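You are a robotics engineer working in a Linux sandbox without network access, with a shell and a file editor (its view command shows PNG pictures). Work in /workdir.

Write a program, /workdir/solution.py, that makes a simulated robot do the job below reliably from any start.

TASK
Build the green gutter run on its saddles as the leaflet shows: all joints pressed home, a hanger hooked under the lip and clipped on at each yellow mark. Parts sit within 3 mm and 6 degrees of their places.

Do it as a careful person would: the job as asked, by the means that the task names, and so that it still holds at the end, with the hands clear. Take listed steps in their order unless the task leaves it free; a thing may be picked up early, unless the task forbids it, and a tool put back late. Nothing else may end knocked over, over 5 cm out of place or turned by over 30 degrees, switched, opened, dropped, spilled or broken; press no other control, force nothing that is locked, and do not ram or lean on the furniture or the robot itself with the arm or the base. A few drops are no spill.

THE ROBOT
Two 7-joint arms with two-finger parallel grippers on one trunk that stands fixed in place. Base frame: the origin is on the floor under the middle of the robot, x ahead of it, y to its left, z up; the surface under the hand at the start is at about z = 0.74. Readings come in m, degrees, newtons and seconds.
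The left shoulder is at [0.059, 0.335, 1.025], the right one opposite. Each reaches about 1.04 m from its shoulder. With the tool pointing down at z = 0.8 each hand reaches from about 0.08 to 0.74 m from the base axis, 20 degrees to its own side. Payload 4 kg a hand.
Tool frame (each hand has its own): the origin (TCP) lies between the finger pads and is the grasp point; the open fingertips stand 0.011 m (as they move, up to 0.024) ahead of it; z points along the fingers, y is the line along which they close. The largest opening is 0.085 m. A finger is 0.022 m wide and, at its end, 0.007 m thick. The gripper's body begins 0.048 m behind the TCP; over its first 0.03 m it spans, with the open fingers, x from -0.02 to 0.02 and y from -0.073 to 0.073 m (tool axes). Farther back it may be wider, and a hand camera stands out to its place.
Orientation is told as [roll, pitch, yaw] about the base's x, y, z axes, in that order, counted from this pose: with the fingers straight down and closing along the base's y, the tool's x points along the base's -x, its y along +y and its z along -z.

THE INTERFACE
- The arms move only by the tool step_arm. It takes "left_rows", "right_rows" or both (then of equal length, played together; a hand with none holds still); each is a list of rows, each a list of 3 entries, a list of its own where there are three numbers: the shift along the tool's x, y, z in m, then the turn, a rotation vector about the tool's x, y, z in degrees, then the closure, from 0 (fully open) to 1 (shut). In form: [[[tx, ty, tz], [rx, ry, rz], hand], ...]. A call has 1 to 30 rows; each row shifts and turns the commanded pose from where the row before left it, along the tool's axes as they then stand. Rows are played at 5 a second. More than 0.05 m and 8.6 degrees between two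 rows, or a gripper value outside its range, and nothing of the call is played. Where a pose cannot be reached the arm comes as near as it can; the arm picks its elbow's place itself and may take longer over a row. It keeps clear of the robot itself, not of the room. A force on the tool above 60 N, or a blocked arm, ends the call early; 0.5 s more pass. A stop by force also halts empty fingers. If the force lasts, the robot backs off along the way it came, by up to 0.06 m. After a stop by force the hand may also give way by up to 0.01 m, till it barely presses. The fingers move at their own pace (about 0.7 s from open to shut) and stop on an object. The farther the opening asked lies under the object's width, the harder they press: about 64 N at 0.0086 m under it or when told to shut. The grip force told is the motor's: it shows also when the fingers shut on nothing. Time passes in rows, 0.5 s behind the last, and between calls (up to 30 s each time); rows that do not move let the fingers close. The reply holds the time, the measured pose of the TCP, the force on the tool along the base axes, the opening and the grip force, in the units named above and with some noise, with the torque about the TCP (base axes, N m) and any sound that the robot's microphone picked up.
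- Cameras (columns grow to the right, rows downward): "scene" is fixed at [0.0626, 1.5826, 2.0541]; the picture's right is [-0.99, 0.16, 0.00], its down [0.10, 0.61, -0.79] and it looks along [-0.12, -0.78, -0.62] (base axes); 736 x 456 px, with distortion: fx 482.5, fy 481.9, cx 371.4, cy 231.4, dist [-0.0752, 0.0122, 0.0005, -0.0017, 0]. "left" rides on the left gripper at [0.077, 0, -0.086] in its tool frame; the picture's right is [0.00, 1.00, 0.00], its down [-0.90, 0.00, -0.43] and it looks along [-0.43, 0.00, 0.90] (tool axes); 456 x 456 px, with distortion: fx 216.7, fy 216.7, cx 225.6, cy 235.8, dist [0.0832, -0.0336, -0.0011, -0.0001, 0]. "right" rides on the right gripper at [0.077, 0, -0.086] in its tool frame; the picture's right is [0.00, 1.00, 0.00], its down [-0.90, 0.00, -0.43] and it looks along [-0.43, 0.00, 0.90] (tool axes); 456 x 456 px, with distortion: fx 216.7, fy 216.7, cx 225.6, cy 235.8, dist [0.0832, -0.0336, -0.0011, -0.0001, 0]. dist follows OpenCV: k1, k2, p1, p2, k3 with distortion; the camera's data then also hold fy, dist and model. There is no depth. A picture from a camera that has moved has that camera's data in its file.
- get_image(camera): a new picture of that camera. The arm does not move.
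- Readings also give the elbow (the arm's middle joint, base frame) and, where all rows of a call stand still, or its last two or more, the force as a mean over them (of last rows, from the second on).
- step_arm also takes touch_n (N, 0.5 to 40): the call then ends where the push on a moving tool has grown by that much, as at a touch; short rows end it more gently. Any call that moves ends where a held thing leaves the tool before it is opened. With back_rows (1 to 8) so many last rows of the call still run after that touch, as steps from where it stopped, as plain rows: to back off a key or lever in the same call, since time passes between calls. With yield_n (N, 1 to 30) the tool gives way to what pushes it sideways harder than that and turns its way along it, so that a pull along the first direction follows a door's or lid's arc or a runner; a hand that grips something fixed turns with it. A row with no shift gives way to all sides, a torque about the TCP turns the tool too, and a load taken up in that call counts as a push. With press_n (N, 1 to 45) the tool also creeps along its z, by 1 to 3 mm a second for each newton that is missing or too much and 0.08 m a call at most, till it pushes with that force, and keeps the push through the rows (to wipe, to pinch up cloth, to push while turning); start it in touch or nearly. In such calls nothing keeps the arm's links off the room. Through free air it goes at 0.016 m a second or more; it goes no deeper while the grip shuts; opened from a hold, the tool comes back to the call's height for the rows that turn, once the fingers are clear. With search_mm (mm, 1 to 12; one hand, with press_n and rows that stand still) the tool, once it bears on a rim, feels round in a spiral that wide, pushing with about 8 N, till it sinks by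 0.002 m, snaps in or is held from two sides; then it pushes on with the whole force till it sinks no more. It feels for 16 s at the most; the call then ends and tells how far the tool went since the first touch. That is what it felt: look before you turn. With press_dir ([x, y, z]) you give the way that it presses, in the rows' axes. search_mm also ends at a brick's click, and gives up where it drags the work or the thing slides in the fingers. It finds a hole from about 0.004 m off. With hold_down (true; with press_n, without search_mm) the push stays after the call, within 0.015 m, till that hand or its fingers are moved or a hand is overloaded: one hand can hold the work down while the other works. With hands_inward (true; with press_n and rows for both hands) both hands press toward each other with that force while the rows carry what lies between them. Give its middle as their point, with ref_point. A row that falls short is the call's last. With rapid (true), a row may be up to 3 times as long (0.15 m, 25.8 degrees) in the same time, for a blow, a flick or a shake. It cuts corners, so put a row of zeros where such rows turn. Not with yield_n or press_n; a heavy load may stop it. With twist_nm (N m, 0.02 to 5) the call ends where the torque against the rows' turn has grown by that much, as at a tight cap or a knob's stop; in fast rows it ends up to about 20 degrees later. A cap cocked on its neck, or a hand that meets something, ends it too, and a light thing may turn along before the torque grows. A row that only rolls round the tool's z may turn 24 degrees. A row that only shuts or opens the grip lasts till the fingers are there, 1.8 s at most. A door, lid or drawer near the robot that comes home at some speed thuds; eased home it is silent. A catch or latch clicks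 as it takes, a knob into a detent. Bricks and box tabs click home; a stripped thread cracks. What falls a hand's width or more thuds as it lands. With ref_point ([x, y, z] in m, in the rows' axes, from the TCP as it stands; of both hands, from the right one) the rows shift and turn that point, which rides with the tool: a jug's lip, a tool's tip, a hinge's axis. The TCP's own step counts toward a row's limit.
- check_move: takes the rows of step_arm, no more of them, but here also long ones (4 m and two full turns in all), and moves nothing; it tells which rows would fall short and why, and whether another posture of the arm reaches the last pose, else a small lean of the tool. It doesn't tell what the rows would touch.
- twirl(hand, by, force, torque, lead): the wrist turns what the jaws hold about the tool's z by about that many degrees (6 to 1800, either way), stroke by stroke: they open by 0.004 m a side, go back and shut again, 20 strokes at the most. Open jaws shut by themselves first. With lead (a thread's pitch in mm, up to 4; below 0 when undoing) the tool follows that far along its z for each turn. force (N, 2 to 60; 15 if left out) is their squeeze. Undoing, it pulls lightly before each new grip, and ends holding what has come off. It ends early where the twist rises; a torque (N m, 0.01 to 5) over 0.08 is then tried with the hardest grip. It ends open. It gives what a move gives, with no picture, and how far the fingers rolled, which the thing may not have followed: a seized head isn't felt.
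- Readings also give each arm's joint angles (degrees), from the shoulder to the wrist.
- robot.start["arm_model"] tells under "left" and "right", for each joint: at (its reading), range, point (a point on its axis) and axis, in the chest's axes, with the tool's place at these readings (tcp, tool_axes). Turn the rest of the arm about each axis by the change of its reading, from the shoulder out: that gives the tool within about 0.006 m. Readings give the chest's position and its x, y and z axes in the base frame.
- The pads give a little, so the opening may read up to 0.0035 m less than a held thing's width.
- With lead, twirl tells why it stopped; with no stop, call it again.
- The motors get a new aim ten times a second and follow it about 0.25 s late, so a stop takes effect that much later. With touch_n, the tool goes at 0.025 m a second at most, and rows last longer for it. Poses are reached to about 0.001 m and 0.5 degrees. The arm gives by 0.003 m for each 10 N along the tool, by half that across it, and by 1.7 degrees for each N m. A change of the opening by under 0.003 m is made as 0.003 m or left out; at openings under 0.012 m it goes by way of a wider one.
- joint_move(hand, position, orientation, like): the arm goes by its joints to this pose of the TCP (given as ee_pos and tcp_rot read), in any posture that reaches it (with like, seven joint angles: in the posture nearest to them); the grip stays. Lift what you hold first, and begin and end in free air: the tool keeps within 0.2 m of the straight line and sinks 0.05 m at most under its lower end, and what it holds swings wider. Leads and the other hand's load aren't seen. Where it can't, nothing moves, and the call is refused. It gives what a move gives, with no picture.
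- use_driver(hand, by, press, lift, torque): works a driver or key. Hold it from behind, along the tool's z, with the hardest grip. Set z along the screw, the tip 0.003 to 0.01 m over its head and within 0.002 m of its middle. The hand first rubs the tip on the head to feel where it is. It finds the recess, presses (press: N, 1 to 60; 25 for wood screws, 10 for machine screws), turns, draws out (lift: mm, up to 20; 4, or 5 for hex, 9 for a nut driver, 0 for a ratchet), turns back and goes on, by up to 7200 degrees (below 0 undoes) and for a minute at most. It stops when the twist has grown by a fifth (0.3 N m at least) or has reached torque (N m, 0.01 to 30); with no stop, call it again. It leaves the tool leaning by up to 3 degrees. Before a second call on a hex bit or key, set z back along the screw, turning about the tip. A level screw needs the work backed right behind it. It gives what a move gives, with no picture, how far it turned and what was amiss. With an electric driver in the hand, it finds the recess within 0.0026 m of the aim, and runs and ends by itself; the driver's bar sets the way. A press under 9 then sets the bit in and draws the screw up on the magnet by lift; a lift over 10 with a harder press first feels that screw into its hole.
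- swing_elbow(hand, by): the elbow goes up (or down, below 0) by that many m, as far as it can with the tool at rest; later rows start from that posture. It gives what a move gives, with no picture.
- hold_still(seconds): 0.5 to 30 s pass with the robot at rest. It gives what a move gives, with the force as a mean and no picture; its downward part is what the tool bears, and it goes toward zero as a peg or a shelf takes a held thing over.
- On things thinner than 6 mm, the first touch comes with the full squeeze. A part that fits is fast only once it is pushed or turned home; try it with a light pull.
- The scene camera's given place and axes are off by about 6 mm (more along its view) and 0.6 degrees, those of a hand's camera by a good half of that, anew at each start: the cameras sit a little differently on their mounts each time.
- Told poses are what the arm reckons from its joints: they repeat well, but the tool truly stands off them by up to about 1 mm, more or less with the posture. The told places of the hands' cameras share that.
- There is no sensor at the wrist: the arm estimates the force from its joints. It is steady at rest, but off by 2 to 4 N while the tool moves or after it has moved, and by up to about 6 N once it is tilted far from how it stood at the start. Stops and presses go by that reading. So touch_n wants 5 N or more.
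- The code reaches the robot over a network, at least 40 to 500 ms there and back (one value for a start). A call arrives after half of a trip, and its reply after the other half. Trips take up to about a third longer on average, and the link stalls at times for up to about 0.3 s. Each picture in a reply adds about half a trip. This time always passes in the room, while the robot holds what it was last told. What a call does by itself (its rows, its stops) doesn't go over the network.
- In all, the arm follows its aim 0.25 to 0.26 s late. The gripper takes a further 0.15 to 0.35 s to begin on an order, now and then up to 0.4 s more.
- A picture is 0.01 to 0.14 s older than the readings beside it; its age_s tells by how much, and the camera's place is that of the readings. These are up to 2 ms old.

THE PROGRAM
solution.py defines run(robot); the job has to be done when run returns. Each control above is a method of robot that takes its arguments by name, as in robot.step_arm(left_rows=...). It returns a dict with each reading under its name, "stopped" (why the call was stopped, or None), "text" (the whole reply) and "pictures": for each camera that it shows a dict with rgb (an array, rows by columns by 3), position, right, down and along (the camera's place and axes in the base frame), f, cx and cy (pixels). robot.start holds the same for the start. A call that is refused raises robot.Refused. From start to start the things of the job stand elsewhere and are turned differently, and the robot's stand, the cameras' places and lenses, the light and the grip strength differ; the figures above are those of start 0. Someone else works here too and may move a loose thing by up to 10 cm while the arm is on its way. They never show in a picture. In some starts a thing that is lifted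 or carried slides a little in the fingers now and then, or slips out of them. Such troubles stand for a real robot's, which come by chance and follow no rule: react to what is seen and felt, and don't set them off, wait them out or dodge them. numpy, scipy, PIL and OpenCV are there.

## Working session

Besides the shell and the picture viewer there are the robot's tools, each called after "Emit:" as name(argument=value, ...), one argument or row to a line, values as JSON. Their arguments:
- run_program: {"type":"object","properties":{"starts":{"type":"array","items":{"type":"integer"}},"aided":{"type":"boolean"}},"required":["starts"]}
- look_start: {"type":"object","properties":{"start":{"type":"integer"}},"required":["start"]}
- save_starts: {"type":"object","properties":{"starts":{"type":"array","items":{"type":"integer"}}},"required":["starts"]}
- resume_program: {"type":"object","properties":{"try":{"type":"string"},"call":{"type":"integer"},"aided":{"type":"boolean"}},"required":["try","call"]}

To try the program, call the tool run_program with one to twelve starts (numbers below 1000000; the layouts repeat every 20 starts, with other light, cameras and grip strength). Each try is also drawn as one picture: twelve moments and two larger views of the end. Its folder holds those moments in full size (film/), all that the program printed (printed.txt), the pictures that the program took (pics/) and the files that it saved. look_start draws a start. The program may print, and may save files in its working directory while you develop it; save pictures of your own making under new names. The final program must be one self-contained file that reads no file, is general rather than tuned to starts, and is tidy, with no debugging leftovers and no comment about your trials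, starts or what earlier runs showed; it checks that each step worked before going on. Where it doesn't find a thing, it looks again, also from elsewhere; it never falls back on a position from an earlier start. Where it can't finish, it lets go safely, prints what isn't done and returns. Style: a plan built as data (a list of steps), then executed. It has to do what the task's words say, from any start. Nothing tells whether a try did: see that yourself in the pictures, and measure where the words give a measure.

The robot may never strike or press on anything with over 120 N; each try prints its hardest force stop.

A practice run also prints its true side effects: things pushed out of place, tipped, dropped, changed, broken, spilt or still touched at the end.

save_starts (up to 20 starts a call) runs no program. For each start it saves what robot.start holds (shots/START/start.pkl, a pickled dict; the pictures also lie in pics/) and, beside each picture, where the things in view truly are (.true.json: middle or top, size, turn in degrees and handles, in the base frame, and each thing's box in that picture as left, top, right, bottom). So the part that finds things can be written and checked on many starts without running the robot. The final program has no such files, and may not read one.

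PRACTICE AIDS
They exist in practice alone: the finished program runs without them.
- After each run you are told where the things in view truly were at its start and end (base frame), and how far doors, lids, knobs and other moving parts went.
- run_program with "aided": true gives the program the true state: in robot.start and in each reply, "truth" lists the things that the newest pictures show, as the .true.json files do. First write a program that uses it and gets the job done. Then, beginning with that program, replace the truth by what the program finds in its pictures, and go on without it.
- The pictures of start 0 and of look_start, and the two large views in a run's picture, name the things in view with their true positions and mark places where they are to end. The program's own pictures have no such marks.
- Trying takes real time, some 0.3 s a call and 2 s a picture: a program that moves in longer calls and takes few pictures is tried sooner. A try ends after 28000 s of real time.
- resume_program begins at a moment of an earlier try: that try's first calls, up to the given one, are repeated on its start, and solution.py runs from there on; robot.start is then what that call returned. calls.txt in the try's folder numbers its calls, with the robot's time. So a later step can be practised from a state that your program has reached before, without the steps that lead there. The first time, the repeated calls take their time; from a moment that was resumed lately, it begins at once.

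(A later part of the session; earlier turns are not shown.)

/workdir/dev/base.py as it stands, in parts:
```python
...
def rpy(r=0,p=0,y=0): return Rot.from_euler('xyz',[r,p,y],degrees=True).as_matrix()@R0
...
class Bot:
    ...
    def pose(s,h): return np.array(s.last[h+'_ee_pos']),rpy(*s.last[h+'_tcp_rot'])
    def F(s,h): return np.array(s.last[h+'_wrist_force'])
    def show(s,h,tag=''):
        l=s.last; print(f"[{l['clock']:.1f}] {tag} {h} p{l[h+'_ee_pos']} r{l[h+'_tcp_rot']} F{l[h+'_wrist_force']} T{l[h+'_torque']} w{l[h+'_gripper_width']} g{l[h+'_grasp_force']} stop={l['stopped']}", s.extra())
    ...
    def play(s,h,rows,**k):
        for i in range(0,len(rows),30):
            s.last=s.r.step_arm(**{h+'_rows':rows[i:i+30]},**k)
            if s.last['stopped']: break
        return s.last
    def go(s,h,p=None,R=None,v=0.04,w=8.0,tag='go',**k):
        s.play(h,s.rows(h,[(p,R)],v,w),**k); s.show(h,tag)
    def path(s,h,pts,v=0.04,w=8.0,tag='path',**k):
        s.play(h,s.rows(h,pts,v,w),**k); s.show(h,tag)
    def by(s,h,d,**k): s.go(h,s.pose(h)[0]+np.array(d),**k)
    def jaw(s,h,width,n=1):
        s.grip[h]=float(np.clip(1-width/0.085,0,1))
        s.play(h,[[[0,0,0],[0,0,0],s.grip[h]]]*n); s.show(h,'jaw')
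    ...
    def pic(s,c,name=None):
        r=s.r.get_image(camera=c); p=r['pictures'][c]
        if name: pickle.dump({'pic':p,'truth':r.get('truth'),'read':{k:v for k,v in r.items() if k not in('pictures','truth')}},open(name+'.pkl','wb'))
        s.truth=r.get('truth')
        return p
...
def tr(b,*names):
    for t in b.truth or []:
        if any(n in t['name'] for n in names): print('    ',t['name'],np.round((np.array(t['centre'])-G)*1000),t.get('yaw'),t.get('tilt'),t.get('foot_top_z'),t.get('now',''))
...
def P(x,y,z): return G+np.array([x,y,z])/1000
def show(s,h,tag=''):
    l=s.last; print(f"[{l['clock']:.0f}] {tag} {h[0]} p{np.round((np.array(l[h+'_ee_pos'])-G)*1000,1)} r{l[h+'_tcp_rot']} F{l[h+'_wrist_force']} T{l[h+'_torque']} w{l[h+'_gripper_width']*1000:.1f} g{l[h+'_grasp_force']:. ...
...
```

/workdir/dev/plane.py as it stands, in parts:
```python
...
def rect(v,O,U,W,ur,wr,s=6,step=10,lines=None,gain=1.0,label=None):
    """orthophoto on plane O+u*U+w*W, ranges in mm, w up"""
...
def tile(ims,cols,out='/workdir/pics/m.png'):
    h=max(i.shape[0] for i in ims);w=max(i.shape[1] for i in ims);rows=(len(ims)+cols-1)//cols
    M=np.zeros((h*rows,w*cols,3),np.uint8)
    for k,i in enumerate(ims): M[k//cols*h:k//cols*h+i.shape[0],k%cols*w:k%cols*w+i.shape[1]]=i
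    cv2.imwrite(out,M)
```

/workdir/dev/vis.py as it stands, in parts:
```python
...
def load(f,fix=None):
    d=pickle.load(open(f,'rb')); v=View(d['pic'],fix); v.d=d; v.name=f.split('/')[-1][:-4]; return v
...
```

View /workdir/pics/m.png

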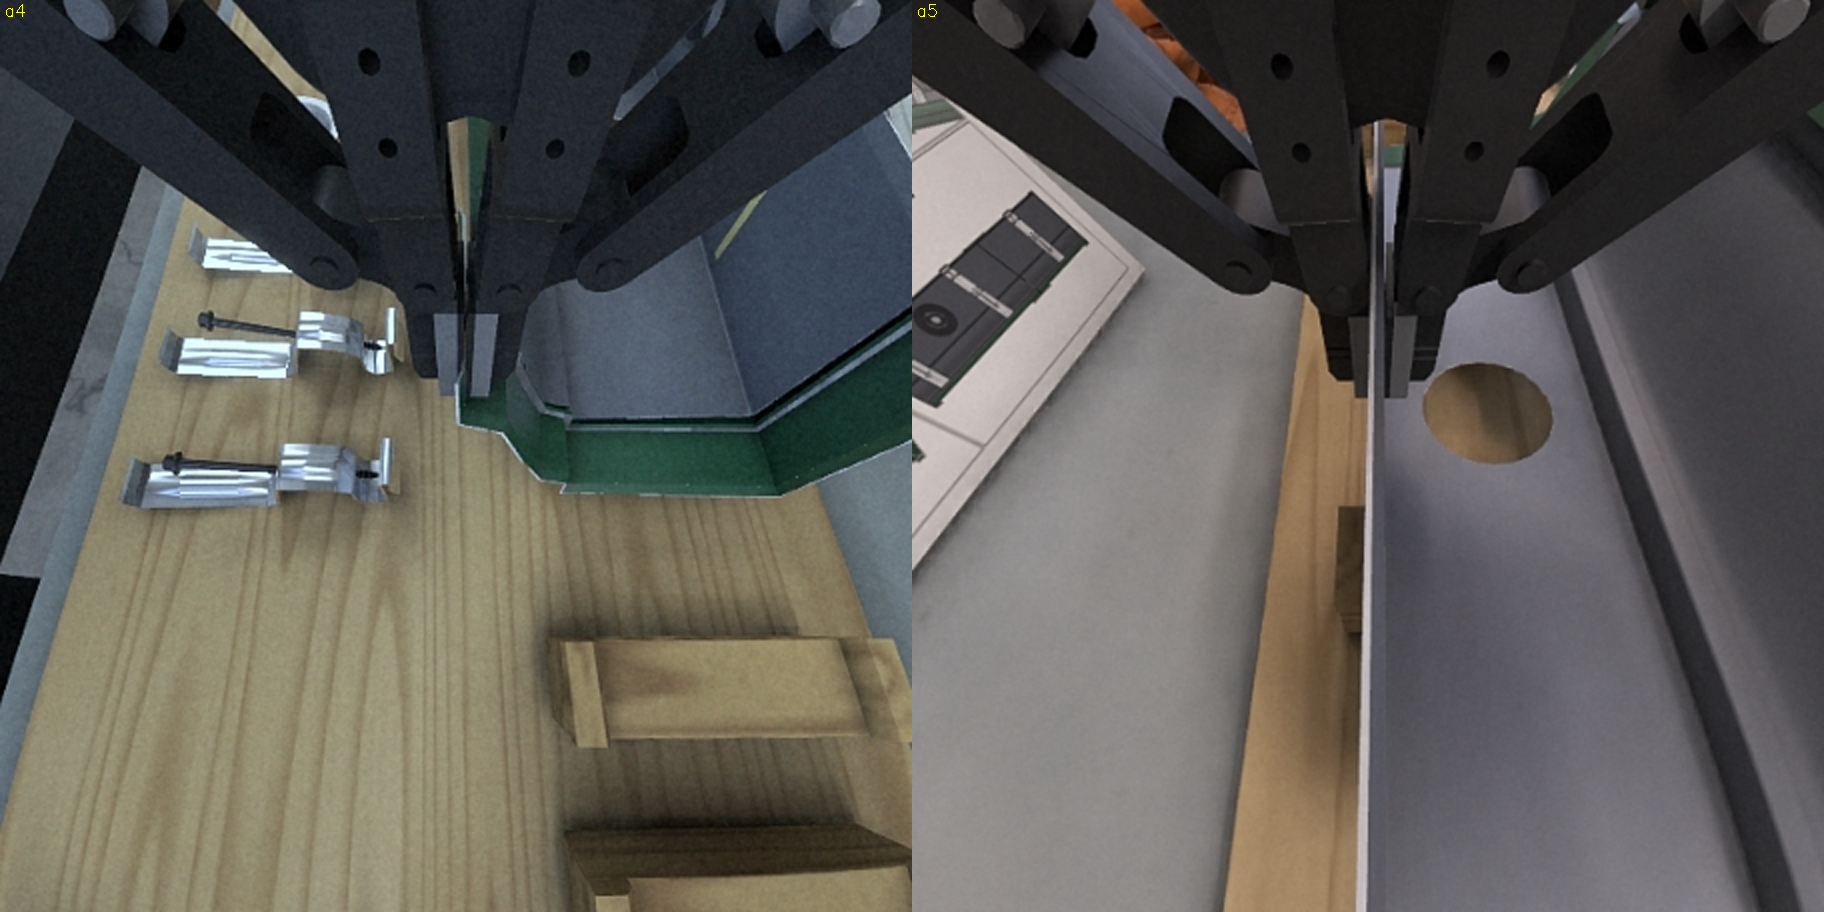

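Emit:
resume_program(
  try="008_start7",
  call=60,
  aided=true,
)

```text
start 7: the program ran to its end; ended at 95 s after 18 calls; force stops 0; side effects: run long is still touched; picture: runs/009_start7/film.png
truly, at the start (base frame, m): long green gutter middle [0.52, 0.25, 0.833], turned -90.0 degrees; hidden hanger middle [0.357, 0.24, 0.773], turned -90.0 degrees; hidden hanger middle [0.357, 0.165, 0.773], turned -90.0 degrees; hidden hanger middle [0.357, 0.09, 0.773], turned -90.0 degrees; wire leaf strainer middle [0.346, 0.547, 0.789], turned 92.0 degrees; green slip joiner middle [0.357, -0.006, 0.799], turned 0.0 degrees; short green gutter middle [0.357, -0.18, 0.797], turned 0.0 degrees; green left-hand end cap middle [0.522, 0.518, 0.8], turned -180.0 degrees; green right-hand end cap middle [0.522, -0.215, 0.8], turned 0.0 degrees; drop outlet middle [0.354, 0.314, 0.768], turned 157.0 degrees; clip middle [0.42, 0.09, 0.774], turned to -6.0 degrees (shut -6.0, open 25.0); gutter kit board middle [0.45, 0.15, 0.768], turned -90.0 degrees; orange crew t-shirt middle [0.783, -0.152, 0.784], its own corners (two of the hem, then the upper outer ends) [[0.877, -0.144, 0.743], [0.773, -0.171, 0.742], [0.864, -0.023, 0.752], [0.852, -0.212, 0.741]], the middle of its top edge [0.673, -0.12, 0.744], 12% lying open
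truly, at the end (base frame, m): long green gutter middle [0.52, 0.252, 0.834], turned -90.0 degrees; hidden hanger middle [0.357, 0.24, 0.773], turned -90.0 degrees; hidden hanger middle [0.357, 0.165, 0.773], turned -90.0 degrees; hidden hanger middle [0.357, 0.09, 0.773], turned -90.0 degrees; wire leaf strainer middle [0.346, 0.547, 0.789], turned 92.0 degrees; green slip joiner middle [0.519, 0.086, 0.799], turned -2.0 degrees; short green gutter middle [0.357, -0.18, 0.797], turned 0.0 degrees; green left-hand end cap middle [0.522, 0.518, 0.8], turned -180.0 degrees; green right-hand end cap middle [0.522, -0.215, 0.8], turned 0.0 degrees; drop outlet middle [0.354, 0.314, 0.768], turned 157.0 degrees; clip middle [0.42, 0.09, 0.774], turned to -6.0 degrees (shut -6.0, open 25.0); gutter kit board middle [0.45, 0.15, 0.768], turned -90.0 degrees; gutter leaflet middle [0.871, 0.326, 0.873], turned -101.0 degrees; orange crew t-shirt middle [0.783, -0.152, 0.784], its own corners (two of the hem, then the upper outer ends) [[0.877, -0.144, 0.743], [0.773, -0.171, 0.742], [0.864, -0.023, 0.752], [0.852, -0.212, 0.741]], the middle of its top edge [0.673, -0.12, 0.744], 12% lying open
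truly, parts that move: clip turns from -6 (shut) to 25 (open) degrees: -6 at the start, -6 to -6 on the way, -6 at the end; clip turns from -6 (shut) to 25 (open) degrees: -6 at the start, -6 to -6 on the way, -6 at the end; clip turns from -6 (shut) to 25 (open) degrees: -6 at the start, -6 to -6 on the way, -6 at the end
[82]  r p[ -65.8 -156.2   91.1] r[0.1, 2.1, 88.8] F[-6.3, -20.0, 2.4] T[-0.58, -0.15, -0.7] w2.0 g45  
[82]  l p[65.2 53.1 62.7] r[0.2, -7.8, -90.2] F[4.2, 15.1, 0.1] T[1.17, 0.1, -0.47] w2.4 g46  
[85]  r p[ -65.2 -170.7   91.9] r[-0.1, 0.7, 89.6] F[-0.8, -2.9, -2.3] T[-0.56, 0.07, -0.37] w2.0 g45  
     long green gutter [ 1.  5. 45.] -90.0 0 [0.788, 0.878] 
     green slip joiner [   0. -158.   43.] -1.0 91 [0.783, 0.88] 
[86]  r p[ -65.4 -172.1   91.8] r[-0.1, 0.5, 89.7] F[-0.6, -3.6, -1.3] T[-0.29, 0.09, -0.41] w2.0 g45  
     long green gutter [ 0.  4. 45.] -90.0 0 [0.788, 0.879] 
     green slip joiner [   0. -159.   44.] 0.0 91 [0.783, 0.88] 
[87]  r p[ -65.8 -173.4   92.6] r[-0.1, 0.3, 89.9] F[0.2, -3.0, -4.0] T[-0.21, 0.19, -0.3] w2.0 g45  
     long green gutter [ 0.  3. 45.] -90.0 0 [0.788, 0.879] 
     green slip joiner [   0. -160.   44.] 0.0 91 [0.784, 0.881] 
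[88]  r p[ -66.  -175.1   92.6] r[-0.2, 0.1, 90.0] F[0.7, -2.2, -2.8] T[-0.14, 0.12, -0.24] w2.0 g45  
     long green gutter [ 0.  3. 45.] -90.0 0 [0.788, 0.879] 
     green slip joiner [   0. -162.   44.] 0.0 92 [0.784, 0.881] 
[90]  r p[ -65.5 -176.1   92.5] r[-0.1, 0.0, 90.1] F[1.6, 0.8, -2.8] T[-0.35, 0.4, -0.14] w2.0 g45  
     long green gutter [ 0.  2. 45.] -90.0 0 [0.788, 0.879] 
     green slip joiner [   0. -163.   44.] 0.0 92 [0.783, 0.881] 
[91]  r p[ -65.3 -178.5   92.4] r[-0.1, -0.2, 90.1] F[-0.3, -0.7, -1.7] T[-0.1, 0.05, -0.05] w2.0 g45  
     long green gutter [ 0.  1. 46.] -90.0 0 [0.788, 0.88] 
     green slip joiner [   0. -165.   44.] 0.0 92 [0.783, 0.881] 
[92]  r p[ -65.4 -181.    92.1] r[-0.1, -0.2, 90.1] F[-0.2, 0.3, -2.5] T[-0.22, 0.04, -0.07] w2.0 g45  
     long green gutter [ 0.  2. 46.] -90.0 0 [0.788, 0.88] 
     green slip joiner [   0. -167.   44.] 0.0 92 [0.782, 0.881] 
[94] jaw r p[ -65.4 -181.    91.9] r[-0.1, -0.2, 90.1] F[-0.2, 0.2, -2.2] T[-0.21, 0.0, -0.07] w20.0 g0  
[95] still r p[ -65.4 -181.    92. ] r[-0.1, -0.2, 90.1] F[-0.2, 0.3, -2.1] T[-0.22, 0.0, -0.07] w20.0 g0  
     long green gutter [ 0.  2. 46.] -90.0 0 [0.788, 0.88] 
     green slip joiner [  -1. -164.   11.] -2.0 90 [0.752, 0.847]
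```

```bash
cd /workdir
cat > dev/e5.py <<'E'
def two(b,dl,dr,rl=(0,0,0),rr=(0,0,0),n=1,still=2,**k):
    rows={}
    for h,d,r in(('left',dl,rl),('right',dr,rr)):
        R=b.pose(h)[1]
        rows[h+'_rows']=[[(R.T@np.array(d)/1000/n).tolist(),(R.T@np.array(r,float)/n).tolist(),b.grip[h]]]*n+[[[0,0,0],[0,0,0],b.grip[h]]]*still
    b.last=b.r.step_arm(**rows,**k)
def run(robot):
    b=Bot(robot)
    jx=-163+66.5; jy=-256-14
    b.go('right',P(jx,jy,120),rpy(0,0,90)); b.jaw('right',0.02)
    b.go('right',P(jx,jy,-36+58),v=0.02); b.jaw('right',0)
    b.pic('right','a1'); tr(b,'joiner','long')
    b.path('right',[(P(jx,jy,110),None),(P(66.5,-160-14-36,110),None)],v=0.02)
    b.go('right',P(66.5,-160-14-36,58-5),v=0.01)
    b.pic('right','a2'); tr(b,'joiner','long')
    b.go('right',P(66.5,-160-14-8,58-5),v=0.004)
    for i in range(14):
        two(b,(0,-1.5*(i>1),0),(0,2.5,0)); b.show('right',f'push{i}')
        if i%3==1: b.show('left'); b.pic('right',f'b{i}'); tr(b,'joiner','long')
        if abs(b.F('right')[1])>45 or 'click' in b.last['text']: break
    b.pic('right','a4'); tr(b,'joiner','long')
E
cat dev/base.py dev/e5.py > solution.py; head -8 runs/006_start7/calls.txt
```

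```text
1 8.7 s joint_move
2 16.7 s joint_move
3 19.8 s step_arm
4 21.1 s step_arm
5 22.7 s step_arm
6 24.1 s step_arm
7 27.0 s step_arm
8 28.8 s step_arm
```

Emit:
resume_program(
  try="006_start7",
  call=6,
  aided=true,
)

```text
start 7: the program ran to its end; ended at 56 s after 29 calls; force stops 0; side effects: run long is still touched; run joiner is still touched; picture: runs/010_start7/film.png
truly, at the start (base frame, m): long green gutter middle [0.52, 0.25, 0.833], turned -90.0 degrees; hidden hanger middle [0.357, 0.24, 0.773], turned -90.0 degrees; hidden hanger middle [0.357, 0.165, 0.773], turned -90.0 degrees; hidden hanger middle [0.357, 0.09, 0.773], turned -90.0 degrees; wire leaf strainer middle [0.346, 0.547, 0.789], turned 92.0 degrees; green slip joiner middle [0.357, -0.006, 0.799], turned 0.0 degrees; short green gutter middle [0.357, -0.18, 0.797], turned 0.0 degrees; green left-hand end cap middle [0.522, 0.518, 0.8], turned -180.0 degrees; green right-hand end cap middle [0.522, -0.215, 0.8], turned 0.0 degrees; drop outlet middle [0.354, 0.314, 0.768], turned 157.0 degrees; clip middle [0.42, 0.09, 0.774], turned to -6.0 degrees (shut -6.0, open 25.0); gutter kit board middle [0.45, 0.15, 0.768], turned -90.0 degrees; orange crew t-shirt middle [0.783, -0.152, 0.784], its own corners (two of the hem, then the upper outer ends) [[0.877, -0.144, 0.743], [0.773, -0.171, 0.742], [0.864, -0.023, 0.752], [0.852, -0.212, 0.741]], the middle of its top edge [0.673, -0.12, 0.744], 12% lying open
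truly, at the end (base frame, m): long green gutter middle [0.522, 0.256, 0.833], turned -89.0 degrees; hidden hanger middle [0.357, 0.24, 0.773], turned -90.0 degrees; hidden hanger middle [0.357, 0.165, 0.773], turned -90.0 degrees; hidden hanger middle [0.357, 0.09, 0.773], turned -90.0 degrees; wire leaf strainer middle [0.346, 0.547, 0.789], turned 92.0 degrees; green slip joiner middle [0.524, 0.094, 0.831], turned 1.0 degrees; short green gutter middle [0.357, -0.18, 0.797], turned 0.0 degrees; green left-hand end cap middle [0.522, 0.518, 0.8], turned -180.0 degrees; green right-hand end cap middle [0.522, -0.215, 0.8], turned 0.0 degrees; drop outlet middle [0.354, 0.314, 0.768], turned 157.0 degrees; gutter kit board middle [0.45, 0.15, 0.768], turned -90.0 degrees; clip middle [0.42, 0.09, 0.774], turned to -6.0 degrees (shut -6.0, open 25.0); gutter leaflet middle [0.871, 0.326, 0.873], turned -101.0 degrees; orange crew t-shirt middle [0.783, -0.152, 0.784], its own corners (two of the hem, then the upper outer ends) [[0.877, -0.144, 0.743], [0.773, -0.171, 0.742], [0.864, -0.023, 0.752], [0.852, -0.212, 0.741]], the middle of its top edge [0.673, -0.12, 0.744], 12% lying open
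truly, parts that move: clip turns from -6 (shut) to 25 (open) degrees: -6 at the start, -6 to -6 on the way, -6 at the end; clip turns from -6 (shut) to 25 (open) degrees: -6 at the start, -6 to -6 on the way, -6 at the end; clip turns from -6 (shut) to 25 (open) degrees: -6 at the start, -6 to -6 on the way, -6 at the end
6] r[0.1, -9.9, -90.0] F[1.2, -0.3, -0.2] T[0.37, 0.27, 0.15] w2.4 g46  
     long green gutter [ 0.  1. 45.] -90.0 0 [0.788, 0.878] 
     green slip joiner [   1. -162.   43.] 0.0 90 [0.783, 0.879] 
[42] push2 r p[  66.8 -175.9   53.7] r[0.0, -0.1, 90.2] F[-0.9, -4.2, -1.3] T[0.3, 0.1, -0.02] w2.0 g45  
[44] push3 r p[  67.2 -175.6   53.5] r[0.1, -0.1, 90.3] F[-0.4, -6.5, -1.5] T[0.34, 0.21, 0.06] w2.0 g45  
[45] push4 r p[  67.6 -175.2   53.2] r[0.2, 0.0, 90.3] F[-0.9, -10.1, -0.7] T[0.41, 0.2, 0.15] w2.0 g45  
[45]  l p[63.9 40.8 62.6] r[0.1, -9.8, -89.8] F[1.1, 7.2, -0.7] T[0.04, 0.06, -0.06] w2.4 g46  
     long green gutter [ 1.  1. 45.] -90.0 0 [0.788, 0.878] 
     green slip joiner [   2. -161.   43.] 1.0 90 [0.783, 0.879] 
[46] push5 r p[  68.1 -174.3   53.1] r[0.2, 0.1, 90.4] F[0.0, -11.7, -2.2] T[0.33, 0.29, 0.25] w2.0 g46  
[47] push6 r p[  68.9 -172.7   53.3] r[0.2, 0.0, 90.6] F[-2.3, -14.3, 0.9] T[0.37, 0.12, 0.37] w2.0 g45  
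[48] push7 r p[  69.4 -172.6   53.4] r[0.2, 0.1, 90.6] F[-3.0, -18.1, 0.0] T[0.59, -0.01, 0.32] w2.0 g44  
[48]  l p[64.6 42.7 62.5] r[0.2, -9.6, -89.5] F[2.3, 14.3, -0.7] T[0.12, 0.09, -0.05] w2.4 g46  
     long green gutter [ 2.  3. 45.] -90.0 0 [0.788, 0.878] 
     green slip joiner [   3. -159.   43.] 1.0 90 [0.782, 0.879] 
[50] push8 r p[  69.5 -172.3   53.4] r[0.2, 0.1, 90.6] F[-4.5, -21.1, 0.9] T[0.66, -0.04, 0.37] w2.0 g46  
[51] push9 r p[  69.7 -171.3   53.1] r[0.1, 0.1, 90.6] F[-4.1, -23.5, 1.7] T[0.67, -0.02, 0.43] w2.4 g46  
[52] push10 r p[  70.  -171.1   53.1] r[0.3, 0.1, 90.6] F[-6.9, -28.2, 2.8] T[0.9, -0.01, 0.42] w2.4 g46  
[52]  l p[64.2 43.5 62.5] r[0.0, -9.3, -89.2] F[1.2, 21.6, -0.9] T[0.11, 0.21, -0.12] w2.4 g46  
     long green gutter [ 2.  4. 45.] -89.0 0 [0.788, 0.878] 
     green slip joiner [   4. -158.   43.] 1.0 90 [0.782, 0.88] 
[53] push11 r p[  70.3 -170.3   53.3] r[0.4, 0.1, 90.6] F[-8.2, -30.2, 2.4] T[0.87, -0.04, 0.47] w2.4 g45  
[54] push12 r p[  70.3 -169.5   53. ] r[0.4, 0.1, 90.6] F[-7.4, -33.5, 3.5] T[0.96, 0.13, 0.5] w2.4 g45  
[56] push13 r p[  70.4 -169.4   53. ] r[0.5, 0.0, 90.6] F[-9.8, -37.1, 4.8] T[1.05, 0.12, 0.54] w2.4 g46  
[56]  l p[64.3 45.2 62.7] r[-0.1, -8.8, -89.0] F[2.5, 28.9, -1.4] T[0.26, 0.37, -0.09] w2.4 g46  
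     long green gutter [ 2.  6. 45.] -89.0 1 [0.788, 0.879] 
     green slip joiner [   4. -156.   43.] 1.0 90 [0.782, 0.88] 
     long green gutter [ 2.  6. 45.] -89.0 1 [0.788, 0.879] 
     green slip joiner [   4. -156.   43.] 1.0 90 [0.782, 0.88]
```

```bash
cd /workdir; sed -n '/^def two/,/step_arm/p' dev/e5.py >> dev/base.py; cat > dev/e6.py <<'E'
def run(robot):
    b=Bot(robot)
    two(b,(0,18,0),(0,-25,0),n=10); b.show('right'); b.show('left')
    for i in range(6):
        two(b,(0,1.5,0),(0,-2.5,0)); b.show('right',f'pull{i}')
        b.pic('right',f'b{i}'); tr(b,'joiner','long')
E
cat dev/base.py dev/e6.py > solution.py; grep -i -E "click|sound|hear" runs/0*/printed.txt | head; tail -3 runs/010_start7/calls.txt
```

```text
33 55.6 s step_arm
34 55.7 s get_image
35 55.7 s get_image
```

Emit:
resume_program(
  try="010_start7",
  call=33,
  aided=true,
)

```text
start 7: the program ran to its end; ended at 66 s after 13 calls; force stops 0; side effects: run long is still touched; run joiner is still touched; picture: runs/011_start7/film.png
truly, at the start (base frame, m): long green gutter middle [0.52, 0.25, 0.833], turned -90.0 degrees; hidden hanger middle [0.357, 0.24, 0.773], turned -90.0 degrees; hidden hanger middle [0.357, 0.165, 0.773], turned -90.0 degrees; hidden hanger middle [0.357, 0.09, 0.773], turned -90.0 degrees; wire leaf strainer middle [0.346, 0.547, 0.789], turned 92.0 degrees; green slip joiner middle [0.357, -0.006, 0.799], turned 0.0 degrees; short green gutter middle [0.357, -0.18, 0.797], turned 0.0 degrees; green left-hand end cap middle [0.522, 0.518, 0.8], turned -180.0 degrees; green right-hand end cap middle [0.522, -0.215, 0.8], turned 0.0 degrees; drop outlet middle [0.354, 0.314, 0.768], turned 157.0 degrees; clip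 middle [0.42, 0.09, 0.774], turned to -6.0 degrees (shut -6.0, open 25.0); gutter kit board middle [0.45, 0.15, 0.768], turned -90.0 degrees; orange crew t-shirt middle [0.783, -0.152, 0.784], its own corners (two of the hem, then the upper outer ends) [[0.877, -0.144, 0.743], [0.773, -0.171, 0.742], [0.864, -0.023, 0.752], [0.852, -0.212, 0.741]], the middle of its top edge [0.673, -0.12, 0.744], 12% lying open
truly, at the end (base frame, m): long green gutter middle [0.52, 0.261, 0.833], turned -90.0 degrees; hidden hanger middle [0.357, 0.24, 0.773], turned -90.0 degrees; hidden hanger middle [0.357, 0.165, 0.773], turned -90.0 degrees; hidden hanger middle [0.357, 0.09, 0.773], turned -90.0 degrees; wire leaf strainer middle [0.346, 0.547, 0.789], turned 92.0 degrees; green slip joiner middle [0.521, 0.078, 0.831], turned 0.0 degrees; short green gutter middle [0.357, -0.18, 0.797], turned 0.0 degrees; green left-hand end cap middle [0.522, 0.518, 0.8], turned -180.0 degrees; green right-hand end cap middle [0.522, -0.215, 0.8], turned 0.0 degrees; drop outlet middle [0.354, 0.314, 0.768], turned 157.0 degrees; gutter kit board middle [0.45, 0.15, 0.768], turned -90.0 degrees; gutter leaflet middle [0.871, 0.326, 0.873], turned -101.0 degrees; orange crew t-shirt middle [0.783, -0.152, 0.784], its own corners (two of the hem, then the upper outer ends) [[0.877, -0.144, 0.743], [0.773, -0.171, 0.742], [0.864, -0.023, 0.752], [0.852, -0.212, 0.741]], the middle of its top edge [0.673, -0.12, 0.744], 12% lying open
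truly, parts that move: clip turns from -6 (shut) to 25 (open) degrees: -6 at the start, -6 to -6 on the way, -6 at the end
[59]  r p[  66.5 -173.5   53.9] r[0.1, -0.1, 90.1] F[0.7, -3.0, 0.3] T[0.04, 0.34, -0.18] w2.0 g45  
[59]  l p[63.6 42.5 62.9] r[0.1, -9.0, -90.0] F[0.9, 3.1, -1.2] T[0.58, 0.08, -0.04] w2.4 g46  
[60] pull0 r p[  66.4 -173.7   54.2] r[0.1, -0.1, 90.1] F[0.1, -2.0, -0.2] T[0.1, 0.26, -0.19] w2.0 g45  
     long green gutter [ 0.  3. 45.] -90.0 0 [0.788, 0.879] 
     green slip joiner [   1. -159.   43.] 0.0 90 [0.784, 0.879] 
[61] pull1 r p[  66.6 -176.3   53.3] r[-0.1, -0.1, 90.1] F[-0.2, -1.3, -2.3] T[0.2, 0.12, -0.29] w2.0 g45  
     long green gutter [ 0.  3. 46.] -90.0 0 [0.788, 0.88] 
     green slip joiner [   1. -162.   43.] 0.0 90 [0.783, 0.878] 
[62] pull2 r p[  66.4 -178.7   54. ] r[-0.1, -0.1, 90.1] F[0.0, 0.1, -3.4] T[0.04, 0.14, -0.28] w2.0 g45  
     long green gutter [ 0.  5. 45.] -90.0 0 [0.788, 0.879] 
     green slip joiner [   1. -164.   43.] 0.0 90 [0.784, 0.879] 
[64] pull3 r p[  66.3 -181.7   53.9] r[-0.1, -0.1, 90.1] F[1.4, 0.0, -2.0] T[0.05, 0.26, -0.22] w2.0 g45  
     long green gutter [ 0.  6. 45.] -90.0 0 [0.788, 0.879] 
     green slip joiner [   1. -167.   43.] 0.0 90 [0.783, 0.879] 
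[65] pull4 r p[  66.4 -184.1   54.1] r[-0.1, -0.1, 90.1] F[0.8, 1.9, -3.4] T[-0.21, 0.14, -0.2] w2.0 g45  
     long green gutter [ 0.  8. 45.] -90.0 0 [0.788, 0.879] 
     green slip joiner [   1. -170.   43.] 0.0 90 [0.783, 0.879] 
[66] pull5 r p[  66.5 -186.3   53.8] r[-0.1, -0.1, 90.1] F[0.3, 0.4, -1.9] T[0.08, 0.07, -0.19] w2.0 g45  
     long green gutter [ 0. 11. 45.] -90.0 0 [0.788, 0.879] 
     green slip joiner [   1. -172.   43.] 0.0 90 [0.783, 0.879]
```

```bash
cd /workdir; cat > dev/e6.py <<'E'
def run(robot):
    b=Bot(robot)
    for i in range(8):
        two(b,(-0.5,-2.5,0),(-1.2,2,-0.3),rr=(0,0,-0.25),rl=(0,0,-0.2)); b.show('right',f'push{i}'); b.show('left')
        if i%2==1: b.pic('right',f'b{i}'); tr(b,'joiner','long')
        if b.last['stopped']: break
    two(b,(0,36,0),(0,-42,0),n=12); b.show('right'); b.show('left')
    for i in range(3):
        two(b,(0,2.5,0),(0,-2.5,0)); b.show('right',f'pull{i}')
        b.pic('right',f'c{i}'); tr(b,'joiner','long')
E
cat dev/base.py dev/e6.py > solution.py
```

```text
(no output)
```

Emit:
resume_program(
  try="010_start7",
  call=33,
  aided=true,
)

```text
start 7: the program ran to its end; ended at 69 s after 14 calls; force stops 0; side effects: run long is still touched; run joiner is still touched; picture: runs/012_start7/film.png
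truly, at the start (base frame, m): long green gutter middle [0.52, 0.25, 0.833], turned -90.0 degrees; hidden hanger middle [0.357, 0.24, 0.773], turned -90.0 degrees; hidden hanger middle [0.357, 0.165, 0.773], turned -90.0 degrees; hidden hanger middle [0.357, 0.09, 0.773], turned -90.0 degrees; wire leaf strainer middle [0.346, 0.547, 0.789], turned 92.0 degrees; green slip joiner middle [0.357, -0.006, 0.799], turned 0.0 degrees; short green gutter middle [0.357, -0.18, 0.797], turned 0.0 degrees; green left-hand end cap middle [0.522, 0.518, 0.8], turned -180.0 degrees; green right-hand end cap middle [0.522, -0.215, 0.8], turned 0.0 degrees; drop outlet middle [0.354, 0.314, 0.768], turned 157.0 degrees; clip middle [0.42, 0.09, 0.774], turned to -6.0 degrees (shut -6.0, open 25.0); gutter kit board middle [0.45, 0.15, 0.768], turned -90.0 degrees; orange crew t-shirt middle [0.783, -0.152, 0.784], its own corners (two of the hem, then the upper outer ends) [[0.877, -0.144, 0.743], [0.773, -0.171, 0.742], [0.864, -0.023, 0.752], [0.852, -0.212, 0.741]], the middle of its top edge [0.673, -0.12, 0.744], 12% lying open
truly, at the end (base frame, m): long green gutter middle [0.52, 0.305, 0.833], turned -90.0 degrees; hidden hanger middle [0.357, 0.24, 0.773], turned -90.0 degrees; hidden hanger middle [0.357, 0.165, 0.773], turned -90.0 degrees; hidden hanger middle [0.357, 0.09, 0.773], turned -90.0 degrees; wire leaf strainer middle [0.346, 0.547, 0.789], turned 92.0 degrees; green slip joiner middle [0.524, 0.052, 0.799], turned 0.0 degrees; short green gutter middle [0.357, -0.18, 0.797], turned 0.0 degrees; green left-hand end cap middle [0.522, 0.518, 0.8], turned -180.0 degrees; green right-hand end cap middle [0.522, -0.215, 0.8], turned 0.0 degrees; drop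 outlet middle [0.354, 0.314, 0.768], turned 157.0 degrees; gutter kit board middle [0.45, 0.15, 0.768], turned -90.0 degrees; clip middle [0.42, 0.165, 0.774], turned to -6.0 degrees (shut -6.0, open 25.0); orange crew t-shirt middle [0.783, -0.152, 0.784], its own corners (two of the hem, then the upper outer ends) [[0.877, -0.144, 0.743], [0.773, -0.171, 0.742], [0.864, -0.023, 0.752], [0.852, -0.212, 0.741]], the middle of its top edge [0.673, -0.12, 0.744], 12% lying open; gutter leaflet middle [0.871, 0.326, 0.873], turned -101.0 degrees
truly, parts that move: clip turns from -6 (shut) to 25 (open) degrees: -6 at the start, -6 to -6 on the way, -6 at the end
9.0] F[2.0, 31.5, -1.4] T[0.34, 0.35, -0.12] w2.4 g46  
[58] push1 r p[  70.3 -169.4   53.2] r[0.1, 0.0, 90.1] F[-10.8, -40.9, 7.1] T[0.98, -0.23, 0.81] w2.4 g46  
[58]  l p[64.1 44.8 62.7] r[0.1, -8.0, -89.2] F[2.6, 33.7, -0.9] T[0.49, 0.4, 0.04] w2.4 g46  
     long green gutter [ 2.  6. 45.] -89.0 0 [0.788, 0.878] 
     green slip joiner [   4. -156.   43.] 1.0 90 [0.783, 0.879] 
[59] push2 r p[  70.1 -166.    53. ] r[0.1, 0.1, 89.8] F[-7.0, -41.4, 6.2] T[1.19, 0.0, 0.86] w2.4 g46  
[59]  l p[63.9 47.6 62.8] r[0.2, -7.1, -89.4] F[5.1, 34.5, 0.7] T[0.61, 0.35, 0.22] w2.4 g47  
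[60] push3 r p[  69.9 -165.9   53. ] r[0.0, 0.1, 89.8] F[-7.3, -43.5, 7.7] T[1.23, -0.03, 0.89] w2.4 g46  
[60]  l p[63.8 47.6 62.8] r[0.4, -7.0, -89.6] F[7.0, 35.0, 0.9] T[0.7, 0.31, 0.37] w2.4 g46  
     long green gutter [ 1.  9. 45.] -89.0 0 [0.788, 0.878] 
     green slip joiner [   4. -153.   43.] 1.0 90 [0.782, 0.879] 
[62] push4 r p[  69.  -163.9   53.4] r[0.0, 0.1, 90.0] F[-2.1, -2.7, -1.7] T[0.27, -0.06, -0.04] w2.0 g45 stopped in row 3 (left hand): the arm was blocked; the commanded pose is now the measured one stops so far: 1 | stopped in row 3 (left hand): the arm was blocked; the commanded pose is now the measured one
[62]  l p[63.9 51.  63. ] r[0.3, -6.3, -89.5] F[2.0, 2.5, 2.1] T[-0.23, 0.43, 0.01] w2.4 g46 stopped in row 3 (left hand): the arm was blocked; the commanded pose is now the measured one stops so far: 1 | stopped in row 3 (left hand): the arm was blocked; the commanded pose is now the measured one
[66]  r p[  69.5 -206.1   53.6] r[-0.1, 0.2, 89.5] F[0.1, 0.0, -1.8] T[-0.07, 0.2, -0.04] w2.0 g46  stops so far: 1
[66]  l p[63.6 85.5 62.7] r[0.2, -6.1, -89.6] F[1.0, -3.7, 2.8] T[0.53, 0.33, 0.17] w2.4 g46  stops so far: 1
[67] pull0 r p[  69.3 -208.9   53.5] r[-0.1, 0.2, 89.5] F[0.9, -0.1, -1.7] T[-0.16, 0.33, -0.09] w2.0 g45  stops so far: 1
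     long green gutter [ 1. 50. 45.] -90.0 0 [0.788, 0.878] 
     green slip joiner [   4. -194.   43.] -1.0 90 [0.783, 0.878] 
[68] pull1 r p[  69.6 -211.    53.6] r[-0.1, 0.1, 89.5] F[0.9, 0.1, -1.7] T[-0.03, 0.2, -0.13] w2.0 g45  stops so far: 1
     long green gutter [ 1. 52. 45.] -89.0 0 [0.788, 0.878] 
     green slip joiner [   4. -195.   11.] -1.0 90 [0.752, 0.847] 
[69] pull2 r p[  69.3 -214.    53.7] r[-0.1, 0.1, 89.5] F[1.1, -1.4, -1.9] T[0.21, 0.29, -0.13] w2.0 g45  stops so far: 1
     long green gutter [ 0. 55. 45.] -90.0 0 [0.788, 0.878] 
     green slip joiner [   4. -198.   11.] 0.0 90 [0.752, 0.847]
```

```bash
cd /workdir/dev
cat > m3.py <<'E'
from plane import *
F=pickle.load(open('fix7.pkl','rb'))
X=[1,0,0];Y=[0,1,0];Z=[0,0,1]
a=load('../runs/010_start7/a4.pkl',F['right']);c=load('../runs/008_start7/a4.pkl',F['right']);e=load('../runs/010_start7/a2.pkl',F['right'])
tile([rect(v,[0.52,0.25,0.789],X,Y,(-80,70),(-200,-120),s=6,gain=1.8) for v in(a,c)]+[cv2.resize(v.rgb[::-1,::-1,::-1][100:330,:330],None,fx=2.7,fy=2.7,interpolation=cv2.INTER_CUBIC) for v in (a,e)],2)
E
python3 m3.py
```

```text
(no output)
```

View /workdir/pics/m.png

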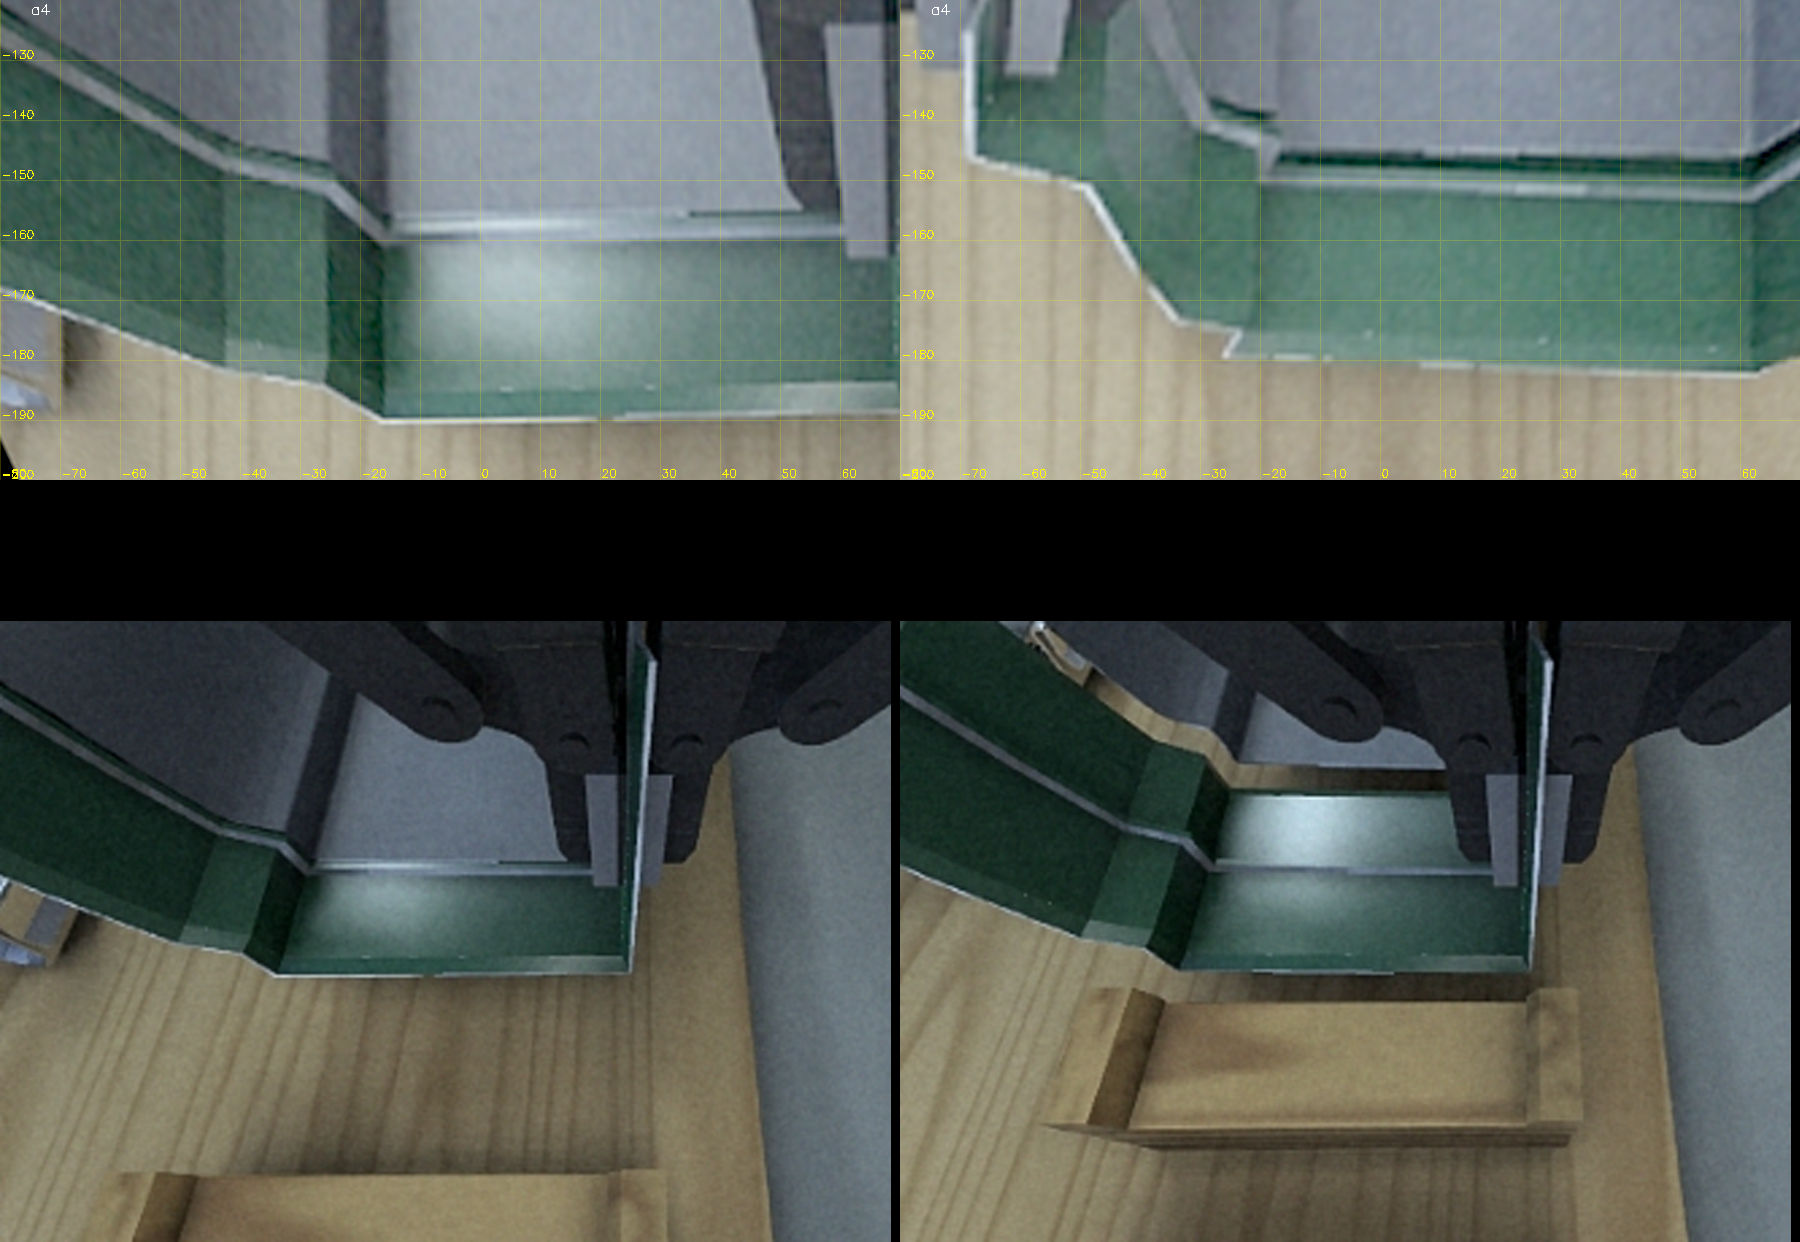

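```bash
cd /workdir; cat > dev/e7.py <<'E'
def run(robot):
    b=Bot(robot)
    b.jaw('left',0); b.jaw('left',0.075)
    b.go('left',P(-166,64,100),rpy(0,0,90))
    b.go('left',P(-166,64,-36+31+9),v=0.02); b.jaw('left',0)
    b.pic('left','a1'); tr(b,'outlet')
    b.go('left',P(-166,64,170))
    b.go('left',P(22,20,170),rpy(0,0,180))
    b.go('left',P(22,20,48),v=0.02)
    b.pic('left','a2'); tr(b,'outlet')
    for i in range(17):
        b.play('left',[[[0,0,0.003],[0,0,0],1]]+[[[0,0,0],[0,0,0],1]]*2); b.show('left',f'push{i}')
        if abs(b.F('left')[2])>40 or b.last['stopped']: break
    b.pic('left','a3'); tr(b,'outlet','long')
E
cat dev/base.py dev/e7.py > solution.py
```

```text
(no output)
```

Emit:
resume_program(
  try="006_start7",
  call=2,
  aided=true,
)

```text
start 7: the program ran to its end; ended at 52 s after 27 calls; force stops 0; side effects: run long is still touched; run outlet is still touched; picture: runs/013_start7/film.png
truly, at the start (base frame, m): long green gutter middle [0.52, 0.25, 0.833], turned -90.0 degrees; hidden hanger middle [0.357, 0.24, 0.773], turned -90.0 degrees; hidden hanger middle [0.357, 0.165, 0.773], turned -90.0 degrees; hidden hanger middle [0.357, 0.09, 0.773], turned -90.0 degrees; wire leaf strainer middle [0.346, 0.547, 0.789], turned 92.0 degrees; green slip joiner middle [0.357, -0.006, 0.799], turned 0.0 degrees; short green gutter middle [0.357, -0.18, 0.797], turned 0.0 degrees; green left-hand end cap middle [0.522, 0.518, 0.8], turned -180.0 degrees; green right-hand end cap middle [0.522, -0.215, 0.8], turned 0.0 degrees; drop outlet middle [0.354, 0.314, 0.768], turned 157.0 degrees; clip middle [0.42, 0.09, 0.774], turned to -6.0 degrees (shut -6.0, open 25.0); gutter kit board middle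 [0.45, 0.15, 0.768], turned -90.0 degrees; orange crew t-shirt middle [0.783, -0.152, 0.784], its own corners (two of the hem, then the upper outer ends) [[0.877, -0.144, 0.743], [0.773, -0.171, 0.742], [0.864, -0.023, 0.752], [0.852, -0.212, 0.741]], the middle of its top edge [0.673, -0.12, 0.744], 12% lying open
truly, at the end (base frame, m): long green gutter middle [0.52, 0.25, 0.833], turned -90.0 degrees; hidden hanger middle [0.357, 0.24, 0.773], turned -90.0 degrees; hidden hanger middle [0.357, 0.165, 0.773], turned -90.0 degrees; hidden hanger middle [0.357, 0.09, 0.773], turned -90.0 degrees; wire leaf strainer middle [0.346, 0.547, 0.789], turned 92.0 degrees; green slip joiner middle [0.357, -0.006, 0.799], turned 0.0 degrees; short green gutter middle [0.357, -0.18, 0.797], turned 0.0 degrees; green left-hand end cap middle [0.522, 0.517, 0.8], turned -180.0 degrees; green right-hand end cap middle [0.522, -0.215, 0.8], turned 0.0 degrees; drop outlet middle [0.542, 0.27, 0.785], turned -113.0 degrees; gutter kit board middle [0.45, 0.15, 0.768], turned -90.0 degrees; clip middle [0.42, 0.09, 0.774], turned to -6.0 degrees (shut -6.0, open 25.0); gutter leaflet middle [0.871, 0.326, 0.873], turned -101.0 degrees; folded crew t-shirt middle [0.649, -0.464, 0.769], turned -89.0 degrees; folded crew t-shirt middle [0.666, -0.459, 0.749], turned -91.0 degrees
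truly, parts that move: clip turns from -6 (shut) to 25 (open) degrees: -6 at the start, -6 to -6 on the way, -6 at the end
, -0.1] T[0.09, 0.28, 0.06] w75.2 g0  
[23] go l p[-165.9   64.2   99. ] r[0.0, -0.2, 89.9] F[1.6, -0.9, 0.4] T[0.2, 0.31, 0.03] w75.2 g0  
[25] go l p[-165.3   63.7    4.4] r[0.0, -0.2, 90.1] F[0.6, -0.7, 0.6] T[0.2, 0.19, 0.04] w75.2 g0  
[27] jaw l p[-165.4   64.     4.8] r[-0.3, 0.0, 90.1] F[0.6, -0.5, -0.2] T[0.2, 0.29, -0.07] w57.2 g52  
     drop outlet [-165.   64.  -20.] 157.0 0 [0.752, 0.785] 
[28] go l p[-165.1   63.7  170.4] r[-0.3, 0.0, 90.1] F[0.9, -0.8, -0.9] T[0.07, 0.31, -0.01] w57.2 g52  
[31] go l p[ 22.2  19.5 168.7] r[0.2, -0.3, 180.0] F[-0.1, 0.4, -0.5] T[0.0, -0.05, 0.14] w57.2 g52  
[33] go l p[22.2 19.9 47.5] r[0.2, -0.2, 179.8] F[0.3, -0.4, 0.7] T[0.14, 0.18, 0.1] w57.2 g52  
     drop outlet [22. 20. 23.] -113.0 1 [0.794, 0.828] 
[35] push0 l p[22.5 20.3 45.7] r[0.2, -0.2, 179.8] F[1.3, 0.0, 0.8] T[0.11, 0.38, 0.1] w57.2 g52  
[36] push1 l p[22.2 20.1 42.6] r[0.2, -0.2, 179.8] F[1.1, 1.3, 0.6] T[-0.15, 0.22, 0.0] w57.2 g52  
[37] push2 l p[22.3 20.2 39.6] r[0.2, -0.2, 179.8] F[1.5, 1.1, 1.2] T[-0.13, 0.34, 0.11] w57.2 g52  
[38] push3 l p[22.2 20.1 36.6] r[0.2, -0.2, 179.8] F[1.9, 0.6, 1.1] T[-0.09, 0.41, 0.1] w57.2 g51  
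[39] push4 l p[21.5 20.5 33.5] r[0.2, -0.2, 179.8] F[1.0, 1.1, 0.7] T[-0.18, 0.18, 0.08] w57.2 g52  
[40] push5 l p[21.7 20.5 30.5] r[0.2, -0.2, 179.8] F[0.9, -0.6, 0.4] T[0.03, 0.27, 0.05] w57.2 g52  
[42] push6 l p[22.2 20.4 27.6] r[0.2, -0.2, 179.8] F[1.2, -0.3, 0.8] T[0.02, 0.27, 0.08] w57.2 g52  
[43] push7 l p[22.1 20.4 24.9] r[0.2, -0.2, 179.8] F[0.7, 0.2, 1.2] T[-0.06, 0.2, 0.1] w57.2 g51  
[44] push8 l p[22.2 20.5 22.1] r[0.1, -0.2, 179.8] F[0.4, -0.3, 2.4] T[0.09, 0.25, 0.18] w57.2 g52  
[45] push9 l p[22.2 20.5 22. ] r[0.0, -0.1, 179.9] F[-0.9, -0.1, 6.8] T[0.12, 0.27, 0.18] w57.2 g52  
[46] push10 l p[22.2 20.5 22. ] r[0.0, 0.0, 179.9] F[-2.7, 0.2, 12.5] T[0.12, 0.31, 0.19] w57.2 g52  
[47] push11 l p[22.2 20.5 21.9] r[0.0, 0.0, 179.9] F[-4.5, 0.5, 18.2] T[0.13, 0.36, 0.18] w57.2 g52  
[49] push12 l p[22.2 20.5 21.9] r[0.0, 0.0, 179.9] F[-6.3, 0.9, 23.8] T[0.13, 0.41, 0.17] w57.2 g52  
[50] push13 l p[22.3 20.5 21.8] r[0.0, 0.1, 179.9] F[-8.1, 1.1, 29.4] T[0.16, 0.46, 0.19] w57.2 g52  
[51] push14 l p[22.3 20.5 21.8] r[0.0, 0.1, 179.8] F[-9.9, 1.4, 35.1] T[0.16, 0.5, 0.17] w57.2 g52  
[52] push15 l p[22.3 20.5 21.8] r[0.0, 0.2, 179.8] F[-10.3, 1.1, 40.2] T[0.17, 0.55, 0.2] w57.2 g52  
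     long green gutter [ 0.  0. 45.] -90.0 0 [0.788, 0.878] 
     drop outlet [22. 20. -3.] -113.0 0 [0.769, 0.802]
```

```bash
cd /workdir; cat > dev/e8.py <<'E'
def run(robot):
    b=Bot(robot); b.grip['left']=1
    b.jaw('left',0.07); b.pic('left','a3'); tr(b,'outlet','long')
    b.go('left',P(22,20,45),v=0.02); b.jaw('left',0.044)
    b.go('left',P(22,20,36),v=0.02)
    for i in range(17):
        b.play('left',[[[0,0,0.002],[0,0,0],b.grip['left']]]+[[[0,0,0],[0,0,0],b.grip['left']]]*2); b.show('left',f'push{i}')
        if i%3==0: b.pic('left','a4'); tr(b,'outlet')
        if abs(b.F('left')[2])>45 or b.last['stopped']: break
    b.by('left',[0,0,0.07]); b.pic('left','a5'); tr(b,'outlet')
E
cat dev/base.py dev/e8.py > solution.py; sed -n 18,22p runs/013_start7/calls.txt
```

```text
18 40.5 s step_arm
19 41.6 s step_arm
20 42.8 s step_arm
21 43.9 s step_arm
22 45.1 s step_arm
```

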